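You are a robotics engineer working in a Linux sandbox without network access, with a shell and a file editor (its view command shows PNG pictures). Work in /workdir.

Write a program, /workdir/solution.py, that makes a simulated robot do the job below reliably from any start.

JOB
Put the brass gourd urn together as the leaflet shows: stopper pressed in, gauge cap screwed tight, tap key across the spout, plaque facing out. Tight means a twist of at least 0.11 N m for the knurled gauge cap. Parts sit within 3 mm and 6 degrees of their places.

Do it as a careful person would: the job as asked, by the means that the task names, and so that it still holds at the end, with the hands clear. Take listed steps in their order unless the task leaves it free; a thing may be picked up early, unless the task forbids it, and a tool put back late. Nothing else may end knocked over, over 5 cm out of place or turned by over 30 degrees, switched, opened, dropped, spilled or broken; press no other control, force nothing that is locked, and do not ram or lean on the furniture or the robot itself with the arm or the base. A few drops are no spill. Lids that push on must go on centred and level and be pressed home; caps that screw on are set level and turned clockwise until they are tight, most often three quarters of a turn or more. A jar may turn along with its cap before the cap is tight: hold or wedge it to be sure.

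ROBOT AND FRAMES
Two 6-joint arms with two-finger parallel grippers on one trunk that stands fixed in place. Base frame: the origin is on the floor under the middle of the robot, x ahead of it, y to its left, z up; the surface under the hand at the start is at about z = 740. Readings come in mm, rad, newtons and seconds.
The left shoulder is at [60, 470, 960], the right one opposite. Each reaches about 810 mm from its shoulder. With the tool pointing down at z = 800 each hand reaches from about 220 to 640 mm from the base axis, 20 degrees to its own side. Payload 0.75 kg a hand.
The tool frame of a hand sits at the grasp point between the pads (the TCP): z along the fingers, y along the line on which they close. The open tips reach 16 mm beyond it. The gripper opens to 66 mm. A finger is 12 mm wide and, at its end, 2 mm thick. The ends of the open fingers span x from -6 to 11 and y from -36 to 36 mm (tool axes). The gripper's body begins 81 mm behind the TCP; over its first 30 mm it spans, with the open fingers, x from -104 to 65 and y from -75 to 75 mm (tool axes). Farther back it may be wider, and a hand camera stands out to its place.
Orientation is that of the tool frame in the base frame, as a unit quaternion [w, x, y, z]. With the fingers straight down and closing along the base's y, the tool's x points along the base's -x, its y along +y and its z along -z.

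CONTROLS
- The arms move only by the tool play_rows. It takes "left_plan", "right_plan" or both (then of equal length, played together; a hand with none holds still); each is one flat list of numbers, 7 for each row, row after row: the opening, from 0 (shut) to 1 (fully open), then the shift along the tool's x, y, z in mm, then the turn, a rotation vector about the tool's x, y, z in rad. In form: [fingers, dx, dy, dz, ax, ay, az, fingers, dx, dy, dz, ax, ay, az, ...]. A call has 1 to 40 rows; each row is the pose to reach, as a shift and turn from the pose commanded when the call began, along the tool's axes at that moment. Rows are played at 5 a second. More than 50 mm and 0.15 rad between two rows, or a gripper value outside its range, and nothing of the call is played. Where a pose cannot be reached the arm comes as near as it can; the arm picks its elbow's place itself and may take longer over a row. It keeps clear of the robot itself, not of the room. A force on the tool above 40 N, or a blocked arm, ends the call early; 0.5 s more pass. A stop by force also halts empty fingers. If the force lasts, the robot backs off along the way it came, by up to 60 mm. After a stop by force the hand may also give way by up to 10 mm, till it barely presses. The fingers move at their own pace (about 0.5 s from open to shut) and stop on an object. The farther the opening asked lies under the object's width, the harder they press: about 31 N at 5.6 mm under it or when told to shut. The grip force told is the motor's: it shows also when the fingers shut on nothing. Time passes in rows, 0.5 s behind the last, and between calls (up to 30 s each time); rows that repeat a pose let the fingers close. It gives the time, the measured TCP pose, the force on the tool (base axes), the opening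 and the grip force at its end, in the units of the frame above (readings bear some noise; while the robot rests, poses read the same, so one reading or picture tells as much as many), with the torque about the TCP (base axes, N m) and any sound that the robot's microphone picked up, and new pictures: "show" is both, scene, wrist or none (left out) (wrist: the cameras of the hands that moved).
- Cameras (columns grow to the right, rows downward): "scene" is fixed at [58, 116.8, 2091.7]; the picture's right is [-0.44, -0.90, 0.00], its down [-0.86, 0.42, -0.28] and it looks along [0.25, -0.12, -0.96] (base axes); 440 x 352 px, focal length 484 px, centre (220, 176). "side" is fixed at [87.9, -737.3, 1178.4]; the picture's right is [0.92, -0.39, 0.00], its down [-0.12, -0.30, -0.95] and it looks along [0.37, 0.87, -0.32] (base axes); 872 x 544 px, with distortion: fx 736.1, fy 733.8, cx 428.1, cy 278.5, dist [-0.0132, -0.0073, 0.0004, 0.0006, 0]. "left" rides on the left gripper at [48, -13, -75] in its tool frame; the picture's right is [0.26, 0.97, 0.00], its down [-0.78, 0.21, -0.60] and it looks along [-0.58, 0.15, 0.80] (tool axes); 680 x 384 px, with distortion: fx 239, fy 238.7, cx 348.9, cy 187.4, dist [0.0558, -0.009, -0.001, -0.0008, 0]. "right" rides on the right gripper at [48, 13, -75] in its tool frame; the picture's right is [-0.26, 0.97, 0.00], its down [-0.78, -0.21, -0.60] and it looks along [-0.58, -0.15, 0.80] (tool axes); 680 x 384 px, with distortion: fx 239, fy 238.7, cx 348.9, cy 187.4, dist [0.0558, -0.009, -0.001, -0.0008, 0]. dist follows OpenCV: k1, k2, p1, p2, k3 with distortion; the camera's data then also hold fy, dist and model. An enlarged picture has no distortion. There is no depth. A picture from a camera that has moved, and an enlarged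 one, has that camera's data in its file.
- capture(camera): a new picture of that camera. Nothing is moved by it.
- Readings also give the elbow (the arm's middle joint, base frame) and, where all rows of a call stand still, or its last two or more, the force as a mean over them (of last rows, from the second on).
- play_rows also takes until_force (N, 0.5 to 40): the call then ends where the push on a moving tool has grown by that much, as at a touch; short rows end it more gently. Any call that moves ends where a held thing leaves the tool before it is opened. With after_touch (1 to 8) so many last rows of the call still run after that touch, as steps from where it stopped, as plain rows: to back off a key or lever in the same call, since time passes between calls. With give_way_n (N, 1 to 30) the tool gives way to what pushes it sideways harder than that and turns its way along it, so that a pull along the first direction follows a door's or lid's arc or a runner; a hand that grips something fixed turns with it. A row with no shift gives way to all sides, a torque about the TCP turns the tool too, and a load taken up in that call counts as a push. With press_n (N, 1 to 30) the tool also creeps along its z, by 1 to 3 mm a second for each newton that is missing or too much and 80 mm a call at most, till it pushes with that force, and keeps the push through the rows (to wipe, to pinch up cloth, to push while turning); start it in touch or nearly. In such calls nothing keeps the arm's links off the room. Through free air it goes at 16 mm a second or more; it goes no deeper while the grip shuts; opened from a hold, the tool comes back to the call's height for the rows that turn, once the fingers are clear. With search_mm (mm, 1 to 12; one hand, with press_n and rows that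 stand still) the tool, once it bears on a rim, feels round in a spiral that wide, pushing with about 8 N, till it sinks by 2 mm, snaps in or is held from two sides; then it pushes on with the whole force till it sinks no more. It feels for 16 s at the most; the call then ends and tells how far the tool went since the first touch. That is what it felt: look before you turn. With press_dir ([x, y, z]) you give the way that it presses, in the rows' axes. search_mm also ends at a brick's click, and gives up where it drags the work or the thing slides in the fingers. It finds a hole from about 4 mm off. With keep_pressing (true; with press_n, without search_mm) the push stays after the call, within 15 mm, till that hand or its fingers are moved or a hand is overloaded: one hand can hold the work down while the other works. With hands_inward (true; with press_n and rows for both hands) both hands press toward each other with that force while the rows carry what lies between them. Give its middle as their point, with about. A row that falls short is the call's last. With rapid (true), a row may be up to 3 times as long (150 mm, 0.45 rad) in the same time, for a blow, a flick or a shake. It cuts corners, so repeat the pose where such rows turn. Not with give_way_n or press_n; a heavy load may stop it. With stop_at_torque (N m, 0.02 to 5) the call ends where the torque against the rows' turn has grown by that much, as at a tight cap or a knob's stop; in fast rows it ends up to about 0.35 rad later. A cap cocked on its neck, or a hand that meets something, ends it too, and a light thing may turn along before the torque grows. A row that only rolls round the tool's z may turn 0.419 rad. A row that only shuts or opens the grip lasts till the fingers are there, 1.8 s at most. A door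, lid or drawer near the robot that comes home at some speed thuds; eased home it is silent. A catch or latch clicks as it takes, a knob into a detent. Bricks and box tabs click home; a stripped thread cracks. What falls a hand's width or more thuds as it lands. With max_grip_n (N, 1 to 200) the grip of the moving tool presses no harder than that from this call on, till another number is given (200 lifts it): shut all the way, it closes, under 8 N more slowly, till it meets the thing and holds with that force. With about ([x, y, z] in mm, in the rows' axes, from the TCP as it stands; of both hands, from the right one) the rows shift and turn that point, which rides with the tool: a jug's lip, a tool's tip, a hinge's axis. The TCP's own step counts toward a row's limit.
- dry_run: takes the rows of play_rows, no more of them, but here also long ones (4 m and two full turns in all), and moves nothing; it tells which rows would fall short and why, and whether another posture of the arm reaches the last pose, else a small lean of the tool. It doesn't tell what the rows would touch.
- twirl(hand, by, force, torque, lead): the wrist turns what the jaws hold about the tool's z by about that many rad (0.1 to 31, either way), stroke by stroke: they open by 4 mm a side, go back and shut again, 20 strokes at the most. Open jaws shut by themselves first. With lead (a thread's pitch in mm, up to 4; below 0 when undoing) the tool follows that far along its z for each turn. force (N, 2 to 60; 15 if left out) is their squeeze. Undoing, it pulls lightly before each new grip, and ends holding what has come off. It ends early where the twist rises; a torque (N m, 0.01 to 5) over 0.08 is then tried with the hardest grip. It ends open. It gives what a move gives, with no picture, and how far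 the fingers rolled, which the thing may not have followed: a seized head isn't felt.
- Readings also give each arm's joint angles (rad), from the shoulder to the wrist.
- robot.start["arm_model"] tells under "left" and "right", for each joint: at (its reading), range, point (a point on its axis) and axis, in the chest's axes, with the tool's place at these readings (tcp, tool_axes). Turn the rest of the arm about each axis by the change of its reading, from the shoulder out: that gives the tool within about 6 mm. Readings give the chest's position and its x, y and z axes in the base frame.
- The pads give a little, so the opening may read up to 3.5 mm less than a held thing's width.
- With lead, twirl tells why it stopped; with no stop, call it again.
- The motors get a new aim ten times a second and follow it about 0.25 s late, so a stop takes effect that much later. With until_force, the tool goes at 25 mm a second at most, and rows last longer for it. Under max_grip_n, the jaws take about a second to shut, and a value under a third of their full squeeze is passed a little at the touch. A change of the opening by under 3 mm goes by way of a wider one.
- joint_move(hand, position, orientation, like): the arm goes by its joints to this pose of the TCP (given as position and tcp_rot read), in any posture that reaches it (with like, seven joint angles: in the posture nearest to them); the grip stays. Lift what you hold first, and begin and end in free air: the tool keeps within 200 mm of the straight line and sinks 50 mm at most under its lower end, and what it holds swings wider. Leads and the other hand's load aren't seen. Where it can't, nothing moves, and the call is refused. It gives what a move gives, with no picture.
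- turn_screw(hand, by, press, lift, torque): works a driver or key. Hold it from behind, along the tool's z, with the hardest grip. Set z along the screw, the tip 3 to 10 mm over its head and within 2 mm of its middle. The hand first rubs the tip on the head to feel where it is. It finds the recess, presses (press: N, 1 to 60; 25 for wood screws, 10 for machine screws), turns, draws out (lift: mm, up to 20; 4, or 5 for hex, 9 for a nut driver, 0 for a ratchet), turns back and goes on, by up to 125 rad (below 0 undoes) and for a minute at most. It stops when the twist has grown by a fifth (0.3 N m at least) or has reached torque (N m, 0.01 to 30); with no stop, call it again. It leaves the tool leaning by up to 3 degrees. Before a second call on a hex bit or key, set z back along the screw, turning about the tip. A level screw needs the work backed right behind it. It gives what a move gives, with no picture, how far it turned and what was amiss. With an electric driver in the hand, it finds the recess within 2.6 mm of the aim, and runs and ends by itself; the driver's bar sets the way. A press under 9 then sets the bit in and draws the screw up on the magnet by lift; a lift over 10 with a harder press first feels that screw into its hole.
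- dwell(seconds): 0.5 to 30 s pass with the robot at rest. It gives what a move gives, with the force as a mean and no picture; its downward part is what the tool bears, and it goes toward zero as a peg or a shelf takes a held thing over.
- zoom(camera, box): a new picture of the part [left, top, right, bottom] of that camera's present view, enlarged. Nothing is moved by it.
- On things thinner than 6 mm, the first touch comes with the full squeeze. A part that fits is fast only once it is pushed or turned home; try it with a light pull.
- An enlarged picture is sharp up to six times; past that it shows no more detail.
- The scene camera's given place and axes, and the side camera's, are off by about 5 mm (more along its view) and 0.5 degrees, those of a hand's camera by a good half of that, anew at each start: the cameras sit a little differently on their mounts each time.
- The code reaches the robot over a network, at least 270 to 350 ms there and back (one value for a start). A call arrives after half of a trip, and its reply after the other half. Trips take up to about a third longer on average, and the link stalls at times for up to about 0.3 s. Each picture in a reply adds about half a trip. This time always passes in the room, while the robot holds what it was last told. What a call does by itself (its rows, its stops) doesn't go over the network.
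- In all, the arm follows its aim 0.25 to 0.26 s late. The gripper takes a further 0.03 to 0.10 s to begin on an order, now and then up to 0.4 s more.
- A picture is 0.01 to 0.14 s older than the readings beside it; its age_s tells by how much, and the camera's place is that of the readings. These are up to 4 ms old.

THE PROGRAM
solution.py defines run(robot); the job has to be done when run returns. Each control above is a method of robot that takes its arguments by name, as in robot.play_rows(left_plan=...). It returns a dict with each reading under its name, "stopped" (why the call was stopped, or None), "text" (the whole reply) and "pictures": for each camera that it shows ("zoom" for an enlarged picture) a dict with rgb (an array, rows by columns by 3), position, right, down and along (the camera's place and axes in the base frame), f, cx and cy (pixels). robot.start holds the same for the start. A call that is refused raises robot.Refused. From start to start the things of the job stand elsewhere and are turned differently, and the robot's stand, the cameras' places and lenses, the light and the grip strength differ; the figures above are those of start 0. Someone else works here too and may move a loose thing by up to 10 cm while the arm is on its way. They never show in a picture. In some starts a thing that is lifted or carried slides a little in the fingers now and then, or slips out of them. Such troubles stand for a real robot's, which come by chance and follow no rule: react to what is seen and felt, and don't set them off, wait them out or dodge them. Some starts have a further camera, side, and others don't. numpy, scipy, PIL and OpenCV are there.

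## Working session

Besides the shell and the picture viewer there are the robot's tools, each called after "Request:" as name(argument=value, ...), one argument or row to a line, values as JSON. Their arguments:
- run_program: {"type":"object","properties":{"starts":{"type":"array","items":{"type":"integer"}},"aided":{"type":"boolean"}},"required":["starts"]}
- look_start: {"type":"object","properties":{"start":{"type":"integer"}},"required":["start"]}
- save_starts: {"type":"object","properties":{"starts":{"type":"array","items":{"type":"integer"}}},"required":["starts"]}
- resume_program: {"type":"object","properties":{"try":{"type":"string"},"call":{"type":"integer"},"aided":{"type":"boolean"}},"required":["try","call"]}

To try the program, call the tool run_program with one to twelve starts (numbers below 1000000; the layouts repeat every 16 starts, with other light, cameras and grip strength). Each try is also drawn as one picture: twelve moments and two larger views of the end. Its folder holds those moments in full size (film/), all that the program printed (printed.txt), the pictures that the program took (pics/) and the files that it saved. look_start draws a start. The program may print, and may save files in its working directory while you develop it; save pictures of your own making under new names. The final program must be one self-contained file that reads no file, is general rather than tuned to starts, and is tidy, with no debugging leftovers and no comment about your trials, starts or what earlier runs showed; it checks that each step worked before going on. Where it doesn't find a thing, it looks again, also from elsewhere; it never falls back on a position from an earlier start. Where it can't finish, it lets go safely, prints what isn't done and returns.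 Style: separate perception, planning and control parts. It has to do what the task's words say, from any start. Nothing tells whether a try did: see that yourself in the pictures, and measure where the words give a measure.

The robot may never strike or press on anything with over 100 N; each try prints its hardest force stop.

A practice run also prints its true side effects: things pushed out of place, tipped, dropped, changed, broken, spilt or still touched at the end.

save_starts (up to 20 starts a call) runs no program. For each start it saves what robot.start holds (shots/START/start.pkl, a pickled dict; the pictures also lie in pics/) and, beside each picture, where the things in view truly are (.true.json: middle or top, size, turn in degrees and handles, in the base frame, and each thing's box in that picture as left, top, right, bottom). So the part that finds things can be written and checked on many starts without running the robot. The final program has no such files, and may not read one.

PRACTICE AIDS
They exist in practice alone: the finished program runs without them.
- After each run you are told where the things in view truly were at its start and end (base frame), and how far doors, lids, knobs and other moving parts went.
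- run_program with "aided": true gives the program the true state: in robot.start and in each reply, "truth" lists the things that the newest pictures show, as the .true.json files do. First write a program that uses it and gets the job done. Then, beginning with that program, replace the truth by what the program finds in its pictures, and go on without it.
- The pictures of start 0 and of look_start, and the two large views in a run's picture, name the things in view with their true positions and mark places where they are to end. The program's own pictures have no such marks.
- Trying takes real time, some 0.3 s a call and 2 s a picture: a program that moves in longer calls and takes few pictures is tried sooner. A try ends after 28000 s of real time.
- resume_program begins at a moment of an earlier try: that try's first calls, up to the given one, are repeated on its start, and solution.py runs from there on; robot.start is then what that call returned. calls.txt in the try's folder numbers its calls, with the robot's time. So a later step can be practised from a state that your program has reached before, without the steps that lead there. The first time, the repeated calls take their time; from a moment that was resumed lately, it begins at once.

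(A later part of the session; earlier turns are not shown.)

Request:
run_program(
  starts=[3,6,14,5],
  aided=true,
)

```text
start 3: the program ran to its end; ended at 7 s after 14 calls; force stops 0; side effects: none; picture: runs/005_start3/film.png
truly, at the start (base frame, mm): brass gourd urn middle [430.0, -72.0, 814.0], turned -93.0 degrees; riser stem middle [584.0, -139.0, 822.0], turned 1.0 degrees; herb basket middle [462.0, 102.0, 767.0], turned -178.0 degrees; spreader disc middle [349.0, 115.0, 748.0], turned -101.0 degrees; brass dome middle [544.0, -258.0, 792.0], turned 94.0 degrees; tap key middle [284.0, -175.0, 767.0], turned -90.0 degrees; sight tube middle [284.0, -275.0, 789.0], turned 90.0 degrees; red tea plaque middle [284.0, 10.0, 766.0], turned -90.0 degrees; brass stopper middle [433.0, -220.0, 759.0], turned -111.0 degrees; knurled gauge cap middle [270.0, -101.0, 758.0], turned -78.0 degrees; yellow packet middle [324.0, 255.0, 749.0], turned -86.0 degrees; green packet middle [409.0, 255.0, 749.0], turned -90.0 degrees; blue packet middle [494.0, 255.0, 749.0], turned -94.0 degrees; red gift box right front ear middle [339.0, 354.0, 741.0], turned to -0.0 degrees (shut 90.0, open 0.0); orange tin middle [579.0, 260.0, 749.0], turned -90.0 degrees; red gift box right side middle [434.0, 354.0, 741.0], turned to 0.0 degrees (shut 90.0, open 0.0)
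truly, at the end (base frame, mm): brass gourd urn middle [430.0, -72.0, 814.0], turned -93.0 degrees; riser stem middle [584.0, -139.0, 822.0], turned 1.0 degrees; herb basket middle [462.0, 102.0, 767.0], turned -178.0 degrees; spreader disc middle [349.0, 115.0, 748.0], turned -101.0 degrees; brass dome middle [544.0, -258.0, 792.0], turned 94.0 degrees; tap key middle [284.0, -175.0, 767.0], turned -90.0 degrees; sight tube middle [284.0, -275.0, 789.0], turned 90.0 degrees; red tea plaque middle [284.0, 10.0, 766.0], turned -90.0 degrees; brass stopper middle [433.0, -220.0, 759.0], turned -111.0 degrees; knurled gauge cap middle [270.0, -101.0, 758.0], turned -78.0 degrees; yellow packet middle [324.0, 255.0, 749.0], turned -86.0 degrees; green packet middle [409.0, 255.0, 749.0], turned -90.0 degrees; blue packet middle [494.0, 255.0, 749.0], turned -94.0 degrees; red gift box right front ear middle [339.0, 354.0, 741.0], turned to -0.0 degrees (shut 90.0, open 0.0); orange tin middle [579.0, 260.0, 749.0], turned -90.0 degrees; red gift box right side middle [434.0, 354.0, 741.0], turned to 0.0 degrees (shut 90.0, open 0.0)
truly, parts that move: red gift box right front ear turns from 90 (shut) to 0 (open) degrees: -0 at the start, -0 to -0 on the way, -0 at the end; red gift box right side turns from 90 (shut) to 0 (open) degrees: 0 at the start, 0 to 0 on the way, 0 at the end

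start 6: the program ran to its end; ended at 8 s after 14 calls; force stops 0; side effects: none; picture: runs/005_start6/film.png
truly, at the start (base frame, mm): brass gourd urn middle [482.0, 36.0, 814.0], turned -74.0 degrees; riser stem middle [539.0, 246.0, 822.0], turned 163.0 degrees; herb basket middle [450.0, 274.0, 767.0], turned -3.0 degrees; spreader disc middle [347.0, 257.0, 748.0], turned 178.0 degrees; brass dome middle [614.0, -176.0, 792.0], turned 166.0 degrees; tap key middle [334.0, -75.0, 767.0], turned -90.0 degrees; sight tube middle [334.0, -175.0, 789.0], turned 90.0 degrees; red tea plaque middle [334.0, 110.0, 766.0], turned -90.0 degrees; brass stopper middle [492.0, -139.0, 759.0], turned 32.0 degrees; knurled gauge cap middle [463.0, -213.0, 758.0], turned 138.0 degrees; yellow packet middle [374.0, 355.0, 749.0], turned -86.0 degrees; green packet middle [459.0, 355.0, 749.0], turned -90.0 degrees; blue packet middle [544.0, 355.0, 749.0], turned -94.0 degrees; red gift box right front ear middle [389.0, 454.0, 741.0], turned to -0.0 degrees (shut 90.0, open 0.0); red gift box right side middle [484.0, 454.0, 741.0], turned to 0.0 degrees (shut 90.0, open 0.0); orange tin middle [629.0, 360.0, 749.0], turned -90.0 degrees
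truly, at the end (base frame, mm): brass gourd urn middle [482.0, 36.0, 814.0], turned -74.0 degrees; riser stem middle [539.0, 246.0, 822.0], turned 163.0 degrees; herb basket middle [450.0, 274.0, 767.0], turned -3.0 degrees; spreader disc middle [347.0, 257.0, 748.0], turned 178.0 degrees; brass dome middle [614.0, -176.0, 792.0], turned 166.0 degrees; tap key middle [334.0, -75.0, 767.0], turned -90.0 degrees; sight tube middle [334.0, -175.0, 789.0], turned 90.0 degrees; red tea plaque middle [334.0, 110.0, 766.0], turned -90.0 degrees; brass stopper middle [492.0, -139.0, 759.0], turned 32.0 degrees; knurled gauge cap middle [463.0, -213.0, 758.0], turned 138.0 degrees; yellow packet middle [374.0, 355.0, 749.0], turned -86.0 degrees; green packet middle [459.0, 355.0, 749.0], turned -90.0 degrees; blue packet middle [544.0, 355.0, 749.0], turned -94.0 degrees; red gift box right front ear middle [389.0, 454.0, 741.0], turned to -0.0 degrees (shut 90.0, open 0.0); red gift box right side middle [484.0, 454.0, 741.0], turned to 0.0 degrees (shut 90.0, open 0.0); orange tin middle [629.0, 360.0, 749.0], turned -90.0 degrees
truly, parts that move: red gift box right front ear turns from 90 (shut) to 0 (open) degrees: -0 at the start, -0 to -0 on the way, -0 at the end; red gift box right side turns from 90 (shut) to 0 (open) degrees: 0 at the start, 0 to 0 on the way, 0 at the end

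start 14: the program ran to its end; ended at 8 s after 14 calls; force stops 0; side effects: none; picture: runs/005_start14/film.png
truly, at the start (base frame, mm): brass gourd urn middle [467.0, 37.0, 814.0], turned 91.0 degrees; riser stem middle [437.0, 254.0, 822.0], turned -90.0 degrees; herb basket middle [512.0, 209.0, 767.0], turned 108.0 degrees; spreader disc middle [311.0, 180.0, 748.0], turned 10.0 degrees; brass dome middle [550.0, -165.0, 792.0], turned 174.0 degrees; tap key middle [284.0, -75.0, 767.0], turned -90.0 degrees; sight tube middle [284.0, -175.0, 789.0], turned 90.0 degrees; red tea plaque middle [284.0, 110.0, 766.0], turned -90.0 degrees; brass stopper middle [446.0, -192.0, 759.0], turned 169.0 degrees; knurled gauge cap middle [347.0, -133.0, 758.0], turned -31.0 degrees; yellow packet middle [324.0, 355.0, 749.0], turned -86.0 degrees; green packet middle [409.0, 355.0, 749.0], turned -90.0 degrees; blue packet middle [494.0, 355.0, 749.0], turned -94.0 degrees; gourd urn leaflet middle [723.0, 60.0, 873.0], turned -88.0 degrees
truly, at the end (base frame, mm): brass gourd urn middle [467.0, 37.0, 814.0], turned 91.0 degrees; riser stem middle [437.0, 254.0, 822.0], turned -90.0 degrees; herb basket middle [512.0, 209.0, 767.0], turned 108.0 degrees; spreader disc middle [311.0, 180.0, 748.0], turned 10.0 degrees; brass dome middle [550.0, -165.0, 792.0], turned 174.0 degrees; tap key middle [284.0, -75.0, 767.0], turned -90.0 degrees; sight tube middle [284.0, -175.0, 789.0], turned 90.0 degrees; red tea plaque middle [284.0, 110.0, 766.0], turned -90.0 degrees; brass stopper middle [446.0, -192.0, 759.0], turned 169.0 degrees; knurled gauge cap middle [347.0, -133.0, 758.0], turned -31.0 degrees; yellow packet middle [324.0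, 355.0, 749.0], turned -86.0 degrees; green packet middle [409.0, 355.0, 749.0], turned -90.0 degrees; blue packet middle [494.0, 355.0, 749.0], turned -94.0 degrees; gourd urn leaflet middle [723.0, 60.0, 873.0], turned -88.0 degrees; orange tin middle [579.0, 360.0, 749.0], turned -90.0 degrees

start 5: the program ran to its end; ended at 7 s after 14 calls; force stops 0; side effects: none; picture: runs/005_start5/film.png
truly, at the start (base frame, mm): brass gourd urn middle [500.0, -28.0, 814.0], turned -84.0 degrees; riser stem middle [624.0, 221.0, 822.0], turned 118.0 degrees; herb basket middle [462.0, 140.0, 767.0], turned 146.0 degrees; spreader disc middle [345.0, 182.0, 748.0], turned -67.0 degrees; brass dome middle [581.0, -217.0, 792.0], turned 178.0 degrees; tap key middle [334.0, -125.0, 767.0], turned -90.0 degrees; sight tube middle [334.0, -225.0, 789.0], turned 90.0 degrees; red tea plaque middle [334.0, 60.0, 766.0], turned -90.0 degrees; brass stopper middle [464.0, -235.0, 759.0], turned 148.0 degrees; knurled gauge cap middle [333.0, -15.0, 758.0], turned 30.0 degrees; yellow packet middle [374.0, 305.0, 749.0], turned -86.0 degrees; green packet middle [459.0, 305.0, 749.0], turned -90.0 degrees; blue packet middle [544.0, 305.0, 749.0], turned -94.0 degrees; red gift box right front ear middle [389.0, 404.0, 741.0], turned to -0.0 degrees (shut 90.0, open 0.0); red gift box right side middle [484.0, 404.0, 741.0], turned to 0.0 degrees (shut 90.0, open 0.0); orange tin middle [629.0, 310.0, 749.0], turned -90.0 degrees
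truly, at the end (base frame, mm): brass gourd urn middle [500.0, -28.0, 814.0], turned -84.0 degrees; riser stem middle [624.0, 221.0, 822.0], turned 118.0 degrees; herb basket middle [462.0, 140.0, 767.0], turned 146.0 degrees; spreader disc middle [345.0, 182.0, 748.0], turned -67.0 degrees; brass dome middle [581.0, -217.0, 792.0], turned 178.0 degrees; tap key middle [334.0, -125.0, 767.0], turned -90.0 degrees; sight tube middle [334.0, -225.0, 789.0], turned 90.0 degrees; red tea plaque middle [334.0, 60.0, 766.0], turned -90.0 degrees; brass stopper middle [464.0, -235.0, 759.0], turned 148.0 degrees; knurled gauge cap middle [333.0, -15.0, 758.0], turned 30.0 degrees; yellow packet middle [374.0, 305.0, 749.0], turned -86.0 degrees; green packet middle [459.0, 305.0, 749.0], turned -90.0 degrees; blue packet middle [544.0, 305.0, 749.0], turned -94.0 degrees; red gift box right front ear middle [389.0, 404.0, 741.0], turned to -0.0 degrees (shut 90.0, open 0.0); red gift box right side middle [484.0, 404.0, 741.0], turned to 0.0 degrees (shut 90.0, open 0.0); orange tin middle [629.0, 310.0, 749.0], turned -90.0 degrees
truly, parts that move: red gift box right front ear turns from 90 (shut) to 0 (open) degrees: -0 at the start, -0 to -0 on the way, -0 at the end; red gift box right side turns from 90 (shut) to 0 (open) degrees: 0 at the start, 0 to 0 on the way, 0 at the end
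```

```bash
cd /workdir; ls runs; ls runs/*start3/pics
```

```text
002_start0
003_start0
005_start14
005_start3
005_start5
005_start6
000_left.json
000_left.png
000_right.json
000_right.png
000_scene.json
000_scene.png
000_side.json
000_side.png
001_zoom.json
001_zoom.png
002_zoom.json
002_zoom.png
003_zoom.json
003_zoom.png
004_zoom.json
004_zoom.png
005_zoom.json
005_zoom.png
006_zoom.json
006_zoom.png
007_zoom.json
007_zoom.png
008_zoom.json
008_zoom.png
009_zoom.json
009_zoom.png
010_zoom.json
010_zoom.png
011_zoom.json
011_zoom.png
012_zoom.json
012_zoom.png
014_zoom.json
014_zoom.png
015_zoom.json
015_zoom.png
```

```bash
cd /workdir; cat > show.py <<'EOF'
import pickle,sys,numpy as np,cv2
def gam(im,g=0.6):
    im=im.astype(np.float32)/255; m=np.percentile(im,99.5)
    return (np.clip(im/m,0,1)**g*255).astype(np.uint8)
def tile(ims,out,cols=2,scale=1.0):
    H=max(i.shape[0] for i in ims); W=max(i.shape[1] for i in ims); rows=-(-len(ims)//cols)
    M=np.zeros((H*rows,W*cols,3),np.uint8)
    for k,i in enumerate(ims):
        if i.ndim==2: i=np.dstack([i]*3)
        M[(k//cols)*H:(k//cols)*H+i.shape[0],(k%cols)*W:(k%cols)*W+i.shape[1]]=i
    if scale!=1: M=cv2.resize(M,None,fx=scale,fy=scale,interpolation=cv2.INTER_AREA)
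    cv2.imwrite(out,M[...,::-1])
EOF
python3 - <<'EOF'
from show import *
G={s:pickle.load(open(f'runs/005_start{s}/geo.pkl','rb'))[0] for s in (3,6,14,5)}
tile([gam(G[s][n]['rgb']) for s,n in ((3,'urn'),(3,'holder'),(6,'tap'),(6,'holder'),(14,'gauge'),(14,'tap'))],'/tmp/m.png',2,0.9)
tile([gam(G[s][n]['rgb'])[:,170:700] for s,n in ((6,'stem'),(6,'basket'),(6,'disc'),(14,'dome'),(14,'stopper'),(14,'key'),(14,'tube'),(14,'cap'),(6,'plaque'))],'/tmp/m2.png',3,0.9)
EOF
```

```text
(no output)
```

View /tmp/m.png

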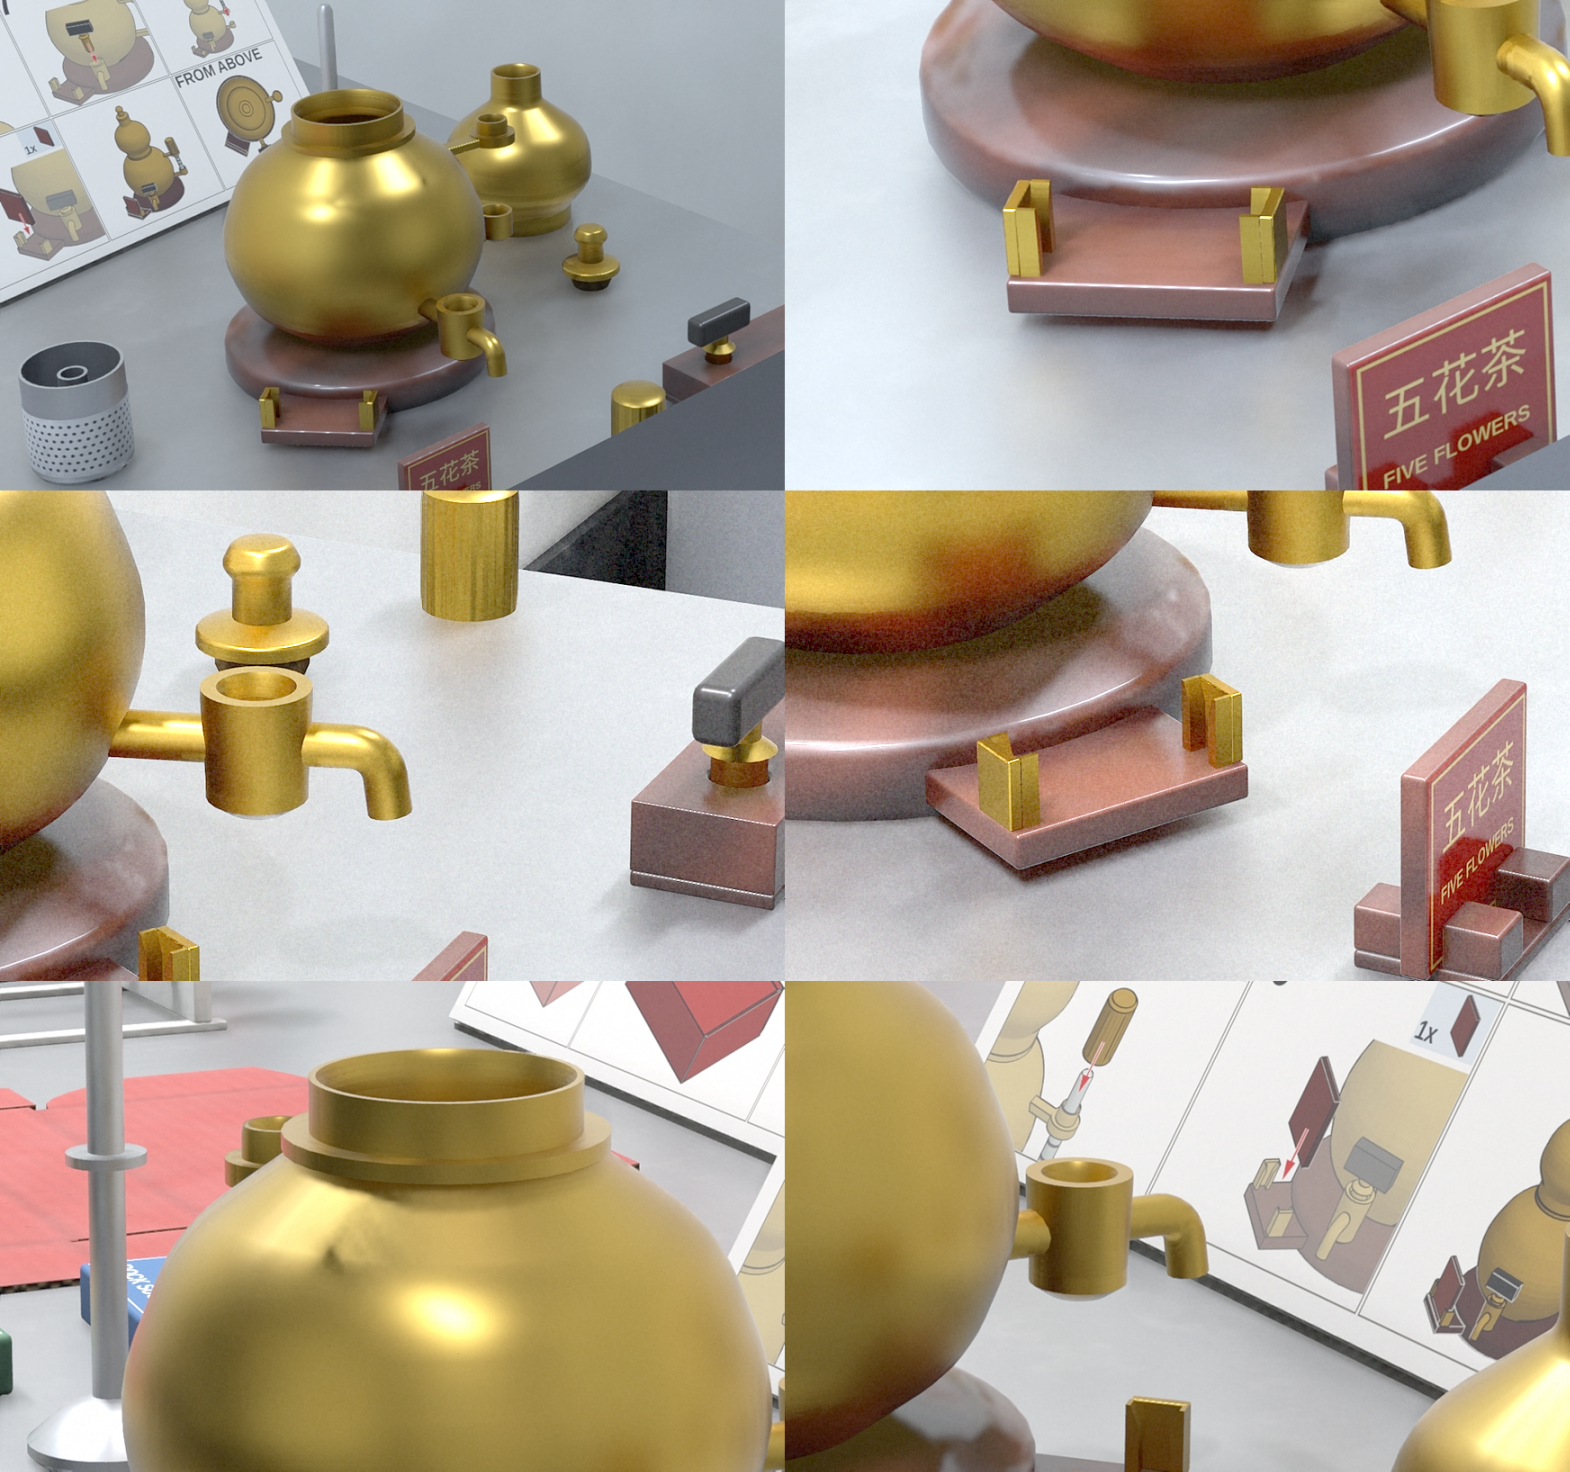

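View /tmp/m2.png

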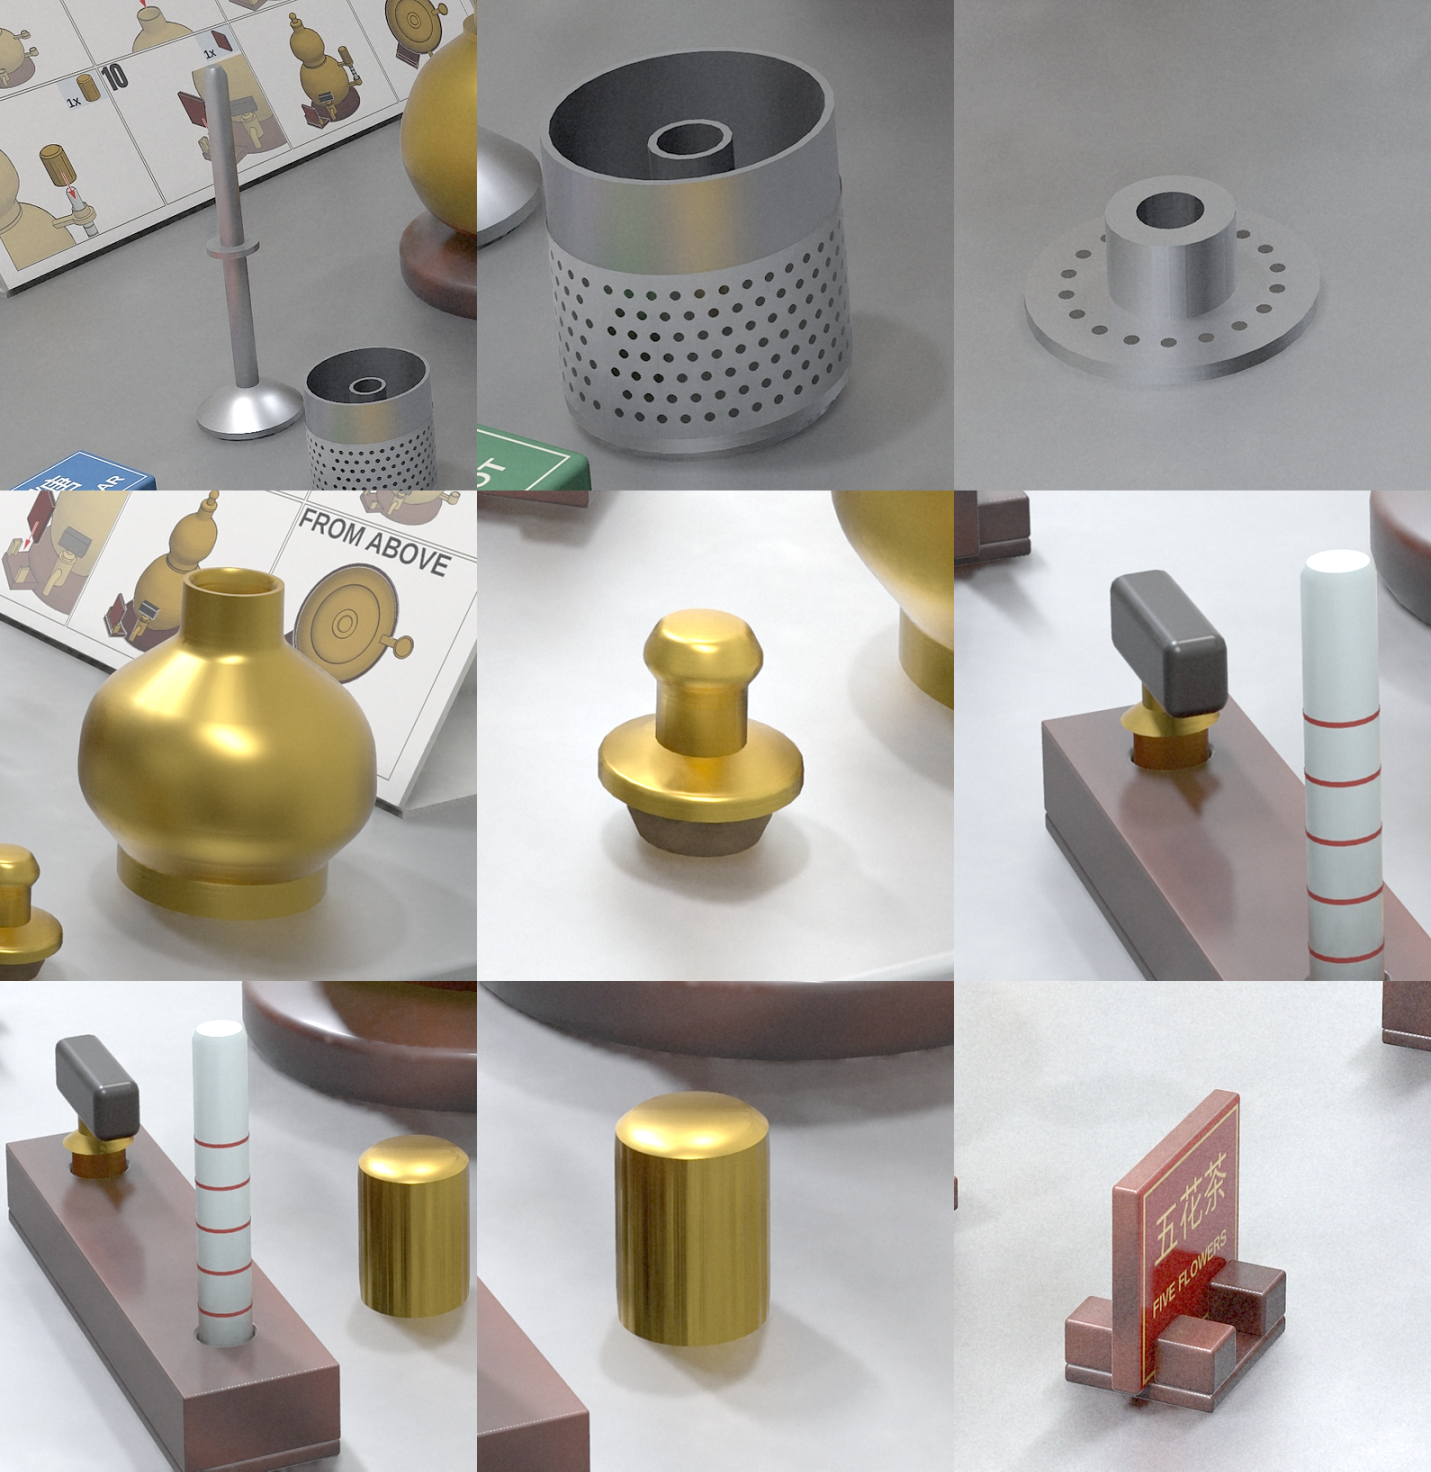

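```bash
mkdir -p /workdir/dev; cd /workdir/dev; cat > kin0.py <<'EOF'
import numpy as np, pickle
from scipy.spatial.transform import Rotation as Rot
def rot(v): return Rot.from_rotvec(v).as_matrix()
def logr(R): return Rot.from_matrix(R).as_rotvec()
def pose(R,p):
    T=np.eye(4); T[:3,:3]=R; T[:3,3]=p; return T
def inv(T):
    R=T[:3,:3].T; return pose(R,-R@T[:3,3])
def Rx(a): c,s=np.cos(a),np.sin(a); return np.array([[1,0,0],[0,c,-s],[0,s,c]])
def Ry(a): c,s=np.cos(a),np.sin(a); return np.array([[c,0,s],[0,1,0],[-s,0,c]])
def Rz(a): c,s=np.cos(a),np.sin(a); return np.array([[c,-s,0],[s,c,0],[0,0,1]])
def unit(v): v=np.asarray(v,float); return v/np.linalg.norm(v)
TOOL=np.array([[0,0,1.],[0,1,0],[-1,0,0]])
class Kin:
    def __init__(s,h):
        s.h=h; s.sg=-1 if h=='left' else 1
        s.S=np.array([60,-470.*s.sg,960]); s.L1=np.hypot(300,60); s.a1=np.arctan2(60,300); s.L2=300; s.L3=199.7
        s.lo=np.array([-3.05,-1.81,0.035,-3.05,-1.83,-3.05]); s.hi=np.array([3.05,1.22,3.1,3.05,2.19,3.05])
    def fk(s,q):
        B=Rz(s.sg*q[0]); E=s.S+B@Ry(q[1])@[60,0,300]
        F=B@Ry(q[1]+q[2]-np.pi/2); W=E+F[:,0]*s.L2
        G=F@Rx(s.sg*q[3])@Ry(q[4])@Rx(s.sg*q[5])
        return pose(G@TOOL,W+G[:,0]*s.L3)
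    def ik(s,T,near=None):
        G=T[:3,:3]@TOOL.T; W=T[:3,3]-G[:,0]*s.L3-s.S
        az=np.arctan2(W[1],W[0]); r=np.hypot(W[0],W[1]); d=np.hypot(r,W[2])
        if d>s.L1+s.L2-1: return None
        el=np.arccos((s.L1**2+d*d-s.L2**2)/(2*s.L1*d)); q1=np.arctan2(r,W[2])-el-s.a1
        ex=s.L1*np.sin(q1+s.a1); ez=s.L1*np.cos(q1+s.a1); pit=np.arctan2(ez-W[2],r-ex); q2=pit+np.pi/2-q1
        M=(Rz(az)@Ry(pit)).T@G
        out=[]
        for sg in (1,-1):
            b=sg*np.arccos(np.clip(M[0,0],-1,1)); a=np.arctan2(sg*M[1,0],-sg*M[2,0]); c=np.arctan2(sg*M[0,1],sg*M[0,2])
            q=np.array([s.sg*az,q1,q2,s.sg*a,b,s.sg*c])
            if np.all(q>s.lo) and np.all(q<s.hi): out.append(q)
        if not out: return None
        ref=np.array([0,0,0,0,1,0]) if near is None else near
        return min(out,key=lambda q:np.abs(q-ref)[3:].sum())
def read_pose(r,h):
    q=r[h+'_tcp_rot']; return pose(Rot.from_quat([q[1],q[2],q[3],q[0]]).as_matrix(),r[h+'_position'])
def read_q(r,h): return np.delete(np.array(r[h+'_joint angles']),2)
class Arm:
    def __init__(s,robot,h,log):
        s.robot=robot; s.h=h; s.k=Kin(h); s.cmd=read_pose(robot.start,h); s.q=read_q(robot.start,h); s.open=1; s.log=log; s.r=robot.start
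    def rows(s,Ts,opens=None,**kw):
        for i in range(0,len(Ts),40):
            I=inv(s.cmd); plan=[]
            for k,T in enumerate(Ts[i:i+40]):
                D=I@T; plan+=[s.open if opens is None else opens[i+k],*D[:3,3],*logr(D[:3,:3])]
            r=s.robot.play_rows(**{s.h+'_plan':[float(x) for x in plan]},**kw); s.cmd=Ts[i:i+40][-1]; s.r=r
            s.log.append(('move',s.h,s.cmd.copy(),{k:v for k,v in r.items() if k not in('pictures',)}))
            if r['stopped']: print('STOP',r['stopped']); s.cmd=read_pose(r,s.h); break
        s.q=s.k.ik(s.cmd,s.q)
        return r
    def line(s,T,step=40,hold=1,**kw):
        D=inv(s.cmd)@T; w=logr(D[:3,:3]); n=int(max(np.linalg.norm(D[:3,3])/step,np.linalg.norm(w)/0.12))+1
        return s.rows([s.cmd@pose(rot(w*k/n),D[:3,3]*k/n) for k in range(1,n+1)]+[T]*hold,**kw)
    def joints(s,q,hold=1,**kw):
        n=1
        while True:
            Ts=[s.k.fk(s.q+(q-s.q)*k/n) for k in range(n+1)]
            Ds=[inv(a)@b for a,b in zip(Ts,Ts[1:])]
            if max(max(np.linalg.norm(D[:3,3])/42,np.linalg.norm(logr(D[:3,:3]))/0.13) for D in Ds)<1: break
            n+=1
        r=s.rows(Ts[1:]+[Ts[-1]]*hold,**kw); s.q=q.copy(); return r
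    def tool(s,p,tilt,daz=0,roll=0):
        d=np.array(p)-s.k.S; az=np.arctan2(d[1],d[0])+np.radians(daz)
        return pose(Rz(az)@Ry(np.pi/2-np.radians(tilt))@TOOL@Rz(np.radians(roll)),p)
    def shot(s,tag,box=None,cam=None):
        cam=cam or s.h
        r=s.robot.capture(camera=cam) if box is None else s.robot.zoom(camera=cam,box=[int(b) for b in box])
        p=list(r['pictures'].values())[0]; s.log.append(('pic',cam,tag,p,s.r.get(s.h+'_joint angles'),s.r.get(s.h+'_width'))); return p
def proj(c,P):
    d=np.array(P,float)-c['position']; z=d@c['along']
    return np.array([c['cx']+c['f']*(d@c['right'])/z, c['cy']+c['f']*(d@c['down'])/z]), z
EOF
python3 - <<'EOF'
from kin0 import *
for s in (0,3,9):
    st=pickle.load(open(f'../shots/{s}/start.pkl','rb'))
    for h in ('left','right'):
        k=Kin(h); m=st['arm_model'][h]; q=np.delete(m['at'],2); T=k.fk(q)
        print(np.round(T[:3,3]-[0,0,960]-m['tcp'],2),np.abs(T[:3,:3].T-m['tool_axes']).max().round(4),np.round(k.ik(T)-q,4), np.round(read_pose(st,h)[:3,3]-T[:3,3],1), np.degrees(logr(read_pose(st,h)[:3,:3]@T[:3,:3].T)).round(2), np.round(st[h+'_tcp_rot'],3))
EOF
cat > ../solution.py <<'EOF'
import sys; sys.path.insert(0,'/workdir/dev')
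from kin0 import *
def run(robot):
    log=[]; A={h:Arm(robot,h,log) for h in ('left','right')}
    T={t['name'].split()[-1]:t for t in robot.start['truth']}
    U=np.array(T['urn']['centre']); U[2]=740
    park={h:A[h].k.ik(A[h].tool([250,-330*A[h].k.sg,1100],20)) for h in A}
    for h in A:
        a=A[h]; t=a.cmd.copy(); t[2,3]=max(t[2,3],1060); a.line(t); a.joints(park[h])
    A['left'].shot('scene',cam='scene'); A['left'].shot('side',cam='side')
    for h in A:
        a=A[h]; u=unit((U-a.k.S)*[1,1,0]); n=np.array([-u[1],u[0],0])
        for back,side,z,tilt,daz in ((150,0,1060,20,0),(90,0,1000,20,0),(0,0,1000,40,0),(0,0,940,45,0),(60,0,940,30,0),(130,0,930,15,0),(130,90,930,20,-25),(130,-90,930,20,25),(130,0,930,40,0),(150,0,1000,-10,0),(150,0,1060,20,0)):
            q=a.k.ik(a.tool(U-u*back+n*side+[0,0,z-740],tilt,daz),a.q)
            if q is None: print('unreachable',h,back,side,z,tilt); continue
            a.joints(q,hold=3); p=a.shot('full')
            uv,zz=proj(p,U+[0,0,80]); hh=min(190,110*239/zz)
            if hh<150: a.shot('zoom',[max(0,uv[0]-hh*1.7),max(0,uv[1]-hh),min(680,uv[0]+hh*1.7),min(384,uv[1]+hh)])
            if (back,tilt) in((0,45),(130,15)): a.shot('side',cam='side')
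        a.joints(park[h])
    pickle.dump((log,T),open('log.pkl','wb'))
EOF
```

```text
[ 0.19 -0.29 -0.09] 0.0009 [-0. -0. -0.  0.  0.  0.] [-0.1  0.6  0.1] [ 0.   -0.08  0.06] [-0.006  0.001  1.     0.009]
[ 0.2   0.38 -0.04] 0.0008 [ 0.  0. -0.  0. -0.  0.] [-0.3 -0.4 -0.1] [ 0.02 -0.08  0.02] [-0.006 -0.002  1.    -0.008]
[ 0.12 -0.36 -0.18] 0.0008 [ 0. -0.  0.  0. -0.  0.] [-0.2  0.5 -0. ] [ 0.06 -0.04 -0.04] [-0.007  0.003  1.     0.01 ]
[0.39 0.1  0.04] 0.0009 [-0. -0.  0.  0.  0. -0.] [-0.4 -0.3  0.1] [-0.01  0.04 -0.01] [-0.01  -0.001  1.    -0.003]
[ 0.27 -0.33 -0.01] 0.0009 [ 0.  0.  0. -0. -0.  0.] [-0.4  0.3  0. ] [-0.01 -0.08  0.05] [-0.007  0.002  1.     0.006]
[ 0.09  0.29 -0.22] 0.0009 [ 0. -0.  0. -0. -0.  0.] [ 0.1 -0.4  0.1] [-0.06 -0.1  -0.02] [-0.006 -0.004  1.    -0.01 ]
```

Request:
run_program(
  starts=[5],
  aided=true,
)

```text
start 5: the program ran to its end; ended at 86 s after 74 calls; force stops 0; side effects: none; picture: runs/006_start5/film.png
truly, at the start (base frame, mm): brass gourd urn middle [500.0, -28.0, 814.0], turned -84.0 degrees; riser stem middle [624.0, 221.0, 822.0], turned 118.0 degrees; herb basket middle [462.0, 140.0, 767.0], turned 146.0 degrees; spreader disc middle [345.0, 182.0, 748.0], turned -67.0 degrees; brass dome middle [581.0, -217.0, 792.0], turned 178.0 degrees; tap key middle [334.0, -125.0, 767.0], turned -90.0 degrees; sight tube middle [334.0, -225.0, 789.0], turned 90.0 degrees; red tea plaque middle [334.0, 60.0, 766.0], turned -90.0 degrees; brass stopper middle [464.0, -235.0, 759.0], turned 148.0 degrees; knurled gauge cap middle [333.0, -15.0, 758.0], turned 30.0 degrees; yellow packet middle [374.0, 305.0, 749.0], turned -86.0 degrees; green packet middle [459.0, 305.0, 749.0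], turned -90.0 degrees; blue packet middle [544.0, 305.0, 749.0], turned -94.0 degrees; red gift box right front ear middle [389.0, 404.0, 741.0], turned to -0.0 degrees (shut 90.0, open 0.0); red gift box right side middle [484.0, 404.0, 741.0], turned to 0.0 degrees (shut 90.0, open 0.0); orange tin middle [629.0, 310.0, 749.0], turned -90.0 degrees
truly, at the end (base frame, mm): brass gourd urn middle [500.0, -28.0, 814.0], turned -84.0 degrees; riser stem middle [624.0, 221.0, 822.0], turned 118.0 degrees; herb basket middle [462.0, 140.0, 767.0], turned 146.0 degrees; spreader disc middle [345.0, 182.0, 748.0], turned -67.0 degrees; brass dome middle [581.0, -217.0, 792.0], turned 178.0 degrees; tap key middle [334.0, -125.0, 767.0], turned -90.0 degrees; sight tube middle [334.0, -225.0, 789.0], turned 90.0 degrees; red tea plaque middle [334.0, 60.0, 766.0], turned -90.0 degrees; brass stopper middle [464.0, -235.0, 759.0], turned 148.0 degrees; knurled gauge cap middle [333.0, -15.0, 758.0], turned 30.0 degrees; yellow packet middle [374.0, 305.0, 749.0], turned -86.0 degrees; red gift box right front ear middle [389.0, 404.0, 741.0], turned to -0.0 degrees (shut 90.0, open 0.0); green packet middle [459.0, 305.0, 749.0], turned -90.0 degrees; red gift box inner wall middle [335.0, 530.0, 741.0], turned to -0.0 degrees (shut 90.0, open 0.0); red gift box wall top middle [363.0, 530.0, 741.0], turned to -0.0 degrees (shut 90.0, open 0.0); red gift box front wall middle [391.0, 530.0, 741.0], turned to -0.0 degrees (shut 90.0, open 0.0)
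truly, parts that move: red gift box right front ear turns from 90 (shut) to 0 (open) degrees: -0 at the start, -0 to -0 on the way, -0 at the end; red gift box right side turns from 90 (shut) to 0 (open) degrees: 0 at the start, 0 to 0 on the way, 0 at the end; red gift box inner wall turns from 90 (shut) to 0 (open) degrees: -0 at the start, -0 to -0 on the way, -0 at the end; red gift box wall top turns from 90 (shut) to 0 (open) degrees: -0 at the start, -0 to -0 on the way, -0 at the end; red gift box front wall turns from 90 (shut) to 0 (open) degrees: -0 at the start, -0 to -0 on the way, -0 at the end
```

```bash
cd /workdir; cat runs/006_start5/printed.txt; python3 - <<'EOF'
import sys; sys.path.insert(0,'dev')
from show import *
from kin0 import *
log,T=pickle.load(open('runs/006_start5/log.pkl','rb'))
P=[l for l in log if l[0]=='pic']
F=[l[3]['rgb'] for l in P if l[2]=='full']
tile([gam(f) for f in F[:6]+F[14:20]],'/tmp/m.png',3,0.85)
tile([gam(l[3]['rgb']) for l in P if l[2]=='side'][1:],'/tmp/m2.png',2,0.9)
for l in log:
    if l[0]=='move':
        k=Kin(l[1]); M=read_pose(l[3],l[1]); C=l[2]; qc=k.ik(C); qm=read_q(l[3],l[1])
        print(l[1][0],np.round(M[:3,3]-C[:3,3],1),np.round((qm-qc)*1000),l[3][l[1]+'_ft_force'])
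EOF
```

```text
l [-1.1  2.  -1.3] [-1. -7. 14. -0. -5. -1.] [-3.5, 4.4, -2.4]
l [-0.8 -0.3  1.9] [-3. -4. -3.  9.  0.  0.] [1.1, -2.9, 2.5]
r [0.  0.  0.1] [-1.  2. -2.  2.  2. -1.] [-1.1, -1.4, -0.6]
r [-0.5  1.   0.4] [ 7. -0. -1. -2. -1. 10.] [2.3, 1.3, 2.6]
l [0.4 3.1 0.1] [-6. -1.  1.  3.  7. -2.] [-5.6, 4.9, -3.1]
l [ 0.9  2.2 -0.1] [-6.  3. -5.  5. 10. -2.] [-6.0, 6.9, -1.0]
l [ 0.4  3.5 -0.5] [-4. -4.  4.  2.  8. -5.] [-6.0, 8.0, -1.4]
l [ 2.8  0.2 -0.1] [ -4.  11. -22.   3.  16.  -9.] [2.2, -3.0, 2.2]
l [  2.7   0.2 -10.2] [ -4.  23. -11.   2.   1.  -5.] [6.5, -7.1, 0.2]
l [ 3.6 -0.9 -8.1] [ -4.  25. -18.  -0.   2.  -5.] [5.8, -5.5, 0.0]
l [-0.4 -2.1 -7.9] [ 1. 22. -8.  4.  2.  5.] [7.2, -5.2, -0.6]
l [ 0.7  1.7 -7.3] [-2. 13.  2.  1. -1. -8.] [3.3, -5.1, -1.6]
l [ 0.2  0.1 -5.8] [-1. 15. -5.  3.  5. -3.] [4.3, -5.7, -1.4]
l [ 0.6 -0.3  2.7] [ -1.  16. -38.   2.  22.   0.] [-6.9, 9.4, -3.3]
l [ 1.3 -0.5 -6.6] [-2. 18. -7.  2.  7. -2.] [6.5, -6.3, 3.1]
l [-0.4 -2.   0.1] [-3. -2.  2. 12. -8. -9.] [1.9, -2.8, 2.7]
r [ 0.9 -3.5 -0.4] [-6.  1. -1. -0. 11. -2.] [-4.9, -5.3, -2.9]
r [-0.4 -4.5 -1.8] [-4. -2.  5. -2. 11. -3.] [-5.4, -5.8, -0.8]
r [-0.5 -4.6 -2.5] [-4. -4. 11. -5.  6.  2.] [-6.3, -6.2, -1.3]
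r [ 3.6 -0.4  4.6] [ -4.   3. -18. -10.  16.   3.] [2.0, 1.1, 2.5]
r [ 2.1 -0.3 -9.7] [-4. 21. -5.  2. -2. -0.] [7.0, 5.4, -0.8]
r [ 2.2 -1.  -5.2] [ -3.  17. -10.  -5.   7.   3.] [5.0, 3.6, -0.4]
r [ 0.4  0.3 -2.8] [ 1. 11. -9. -7.  9. -1.] [3.5, 4.2, 0.6]
r [ 2.6 -0.5 -3.2] [ -4.  15. -13.  -0.   7.   1.] [2.8, 1.5, 0.0]
r [ 2.4 -0.2 -5.8] [ -3.  20. -14.  -5.  14.  -2.] [4.9, 3.6, -1.0]
r [ 1.5 -0.4  0.1] [ -1.  11. -19.  -5.  13.   2.] [-3.2, -4.3, -1.7]
r [ 3.3  1.  -6.5] [ -3.  22. -12.  -3.   6.   0.] [5.6, 5.6, 2.4]
r [0.4 1.2 0.6] [  6.  -2.   2.  -2. -10.  -2.] [1.5, 2.7, 2.7]
```

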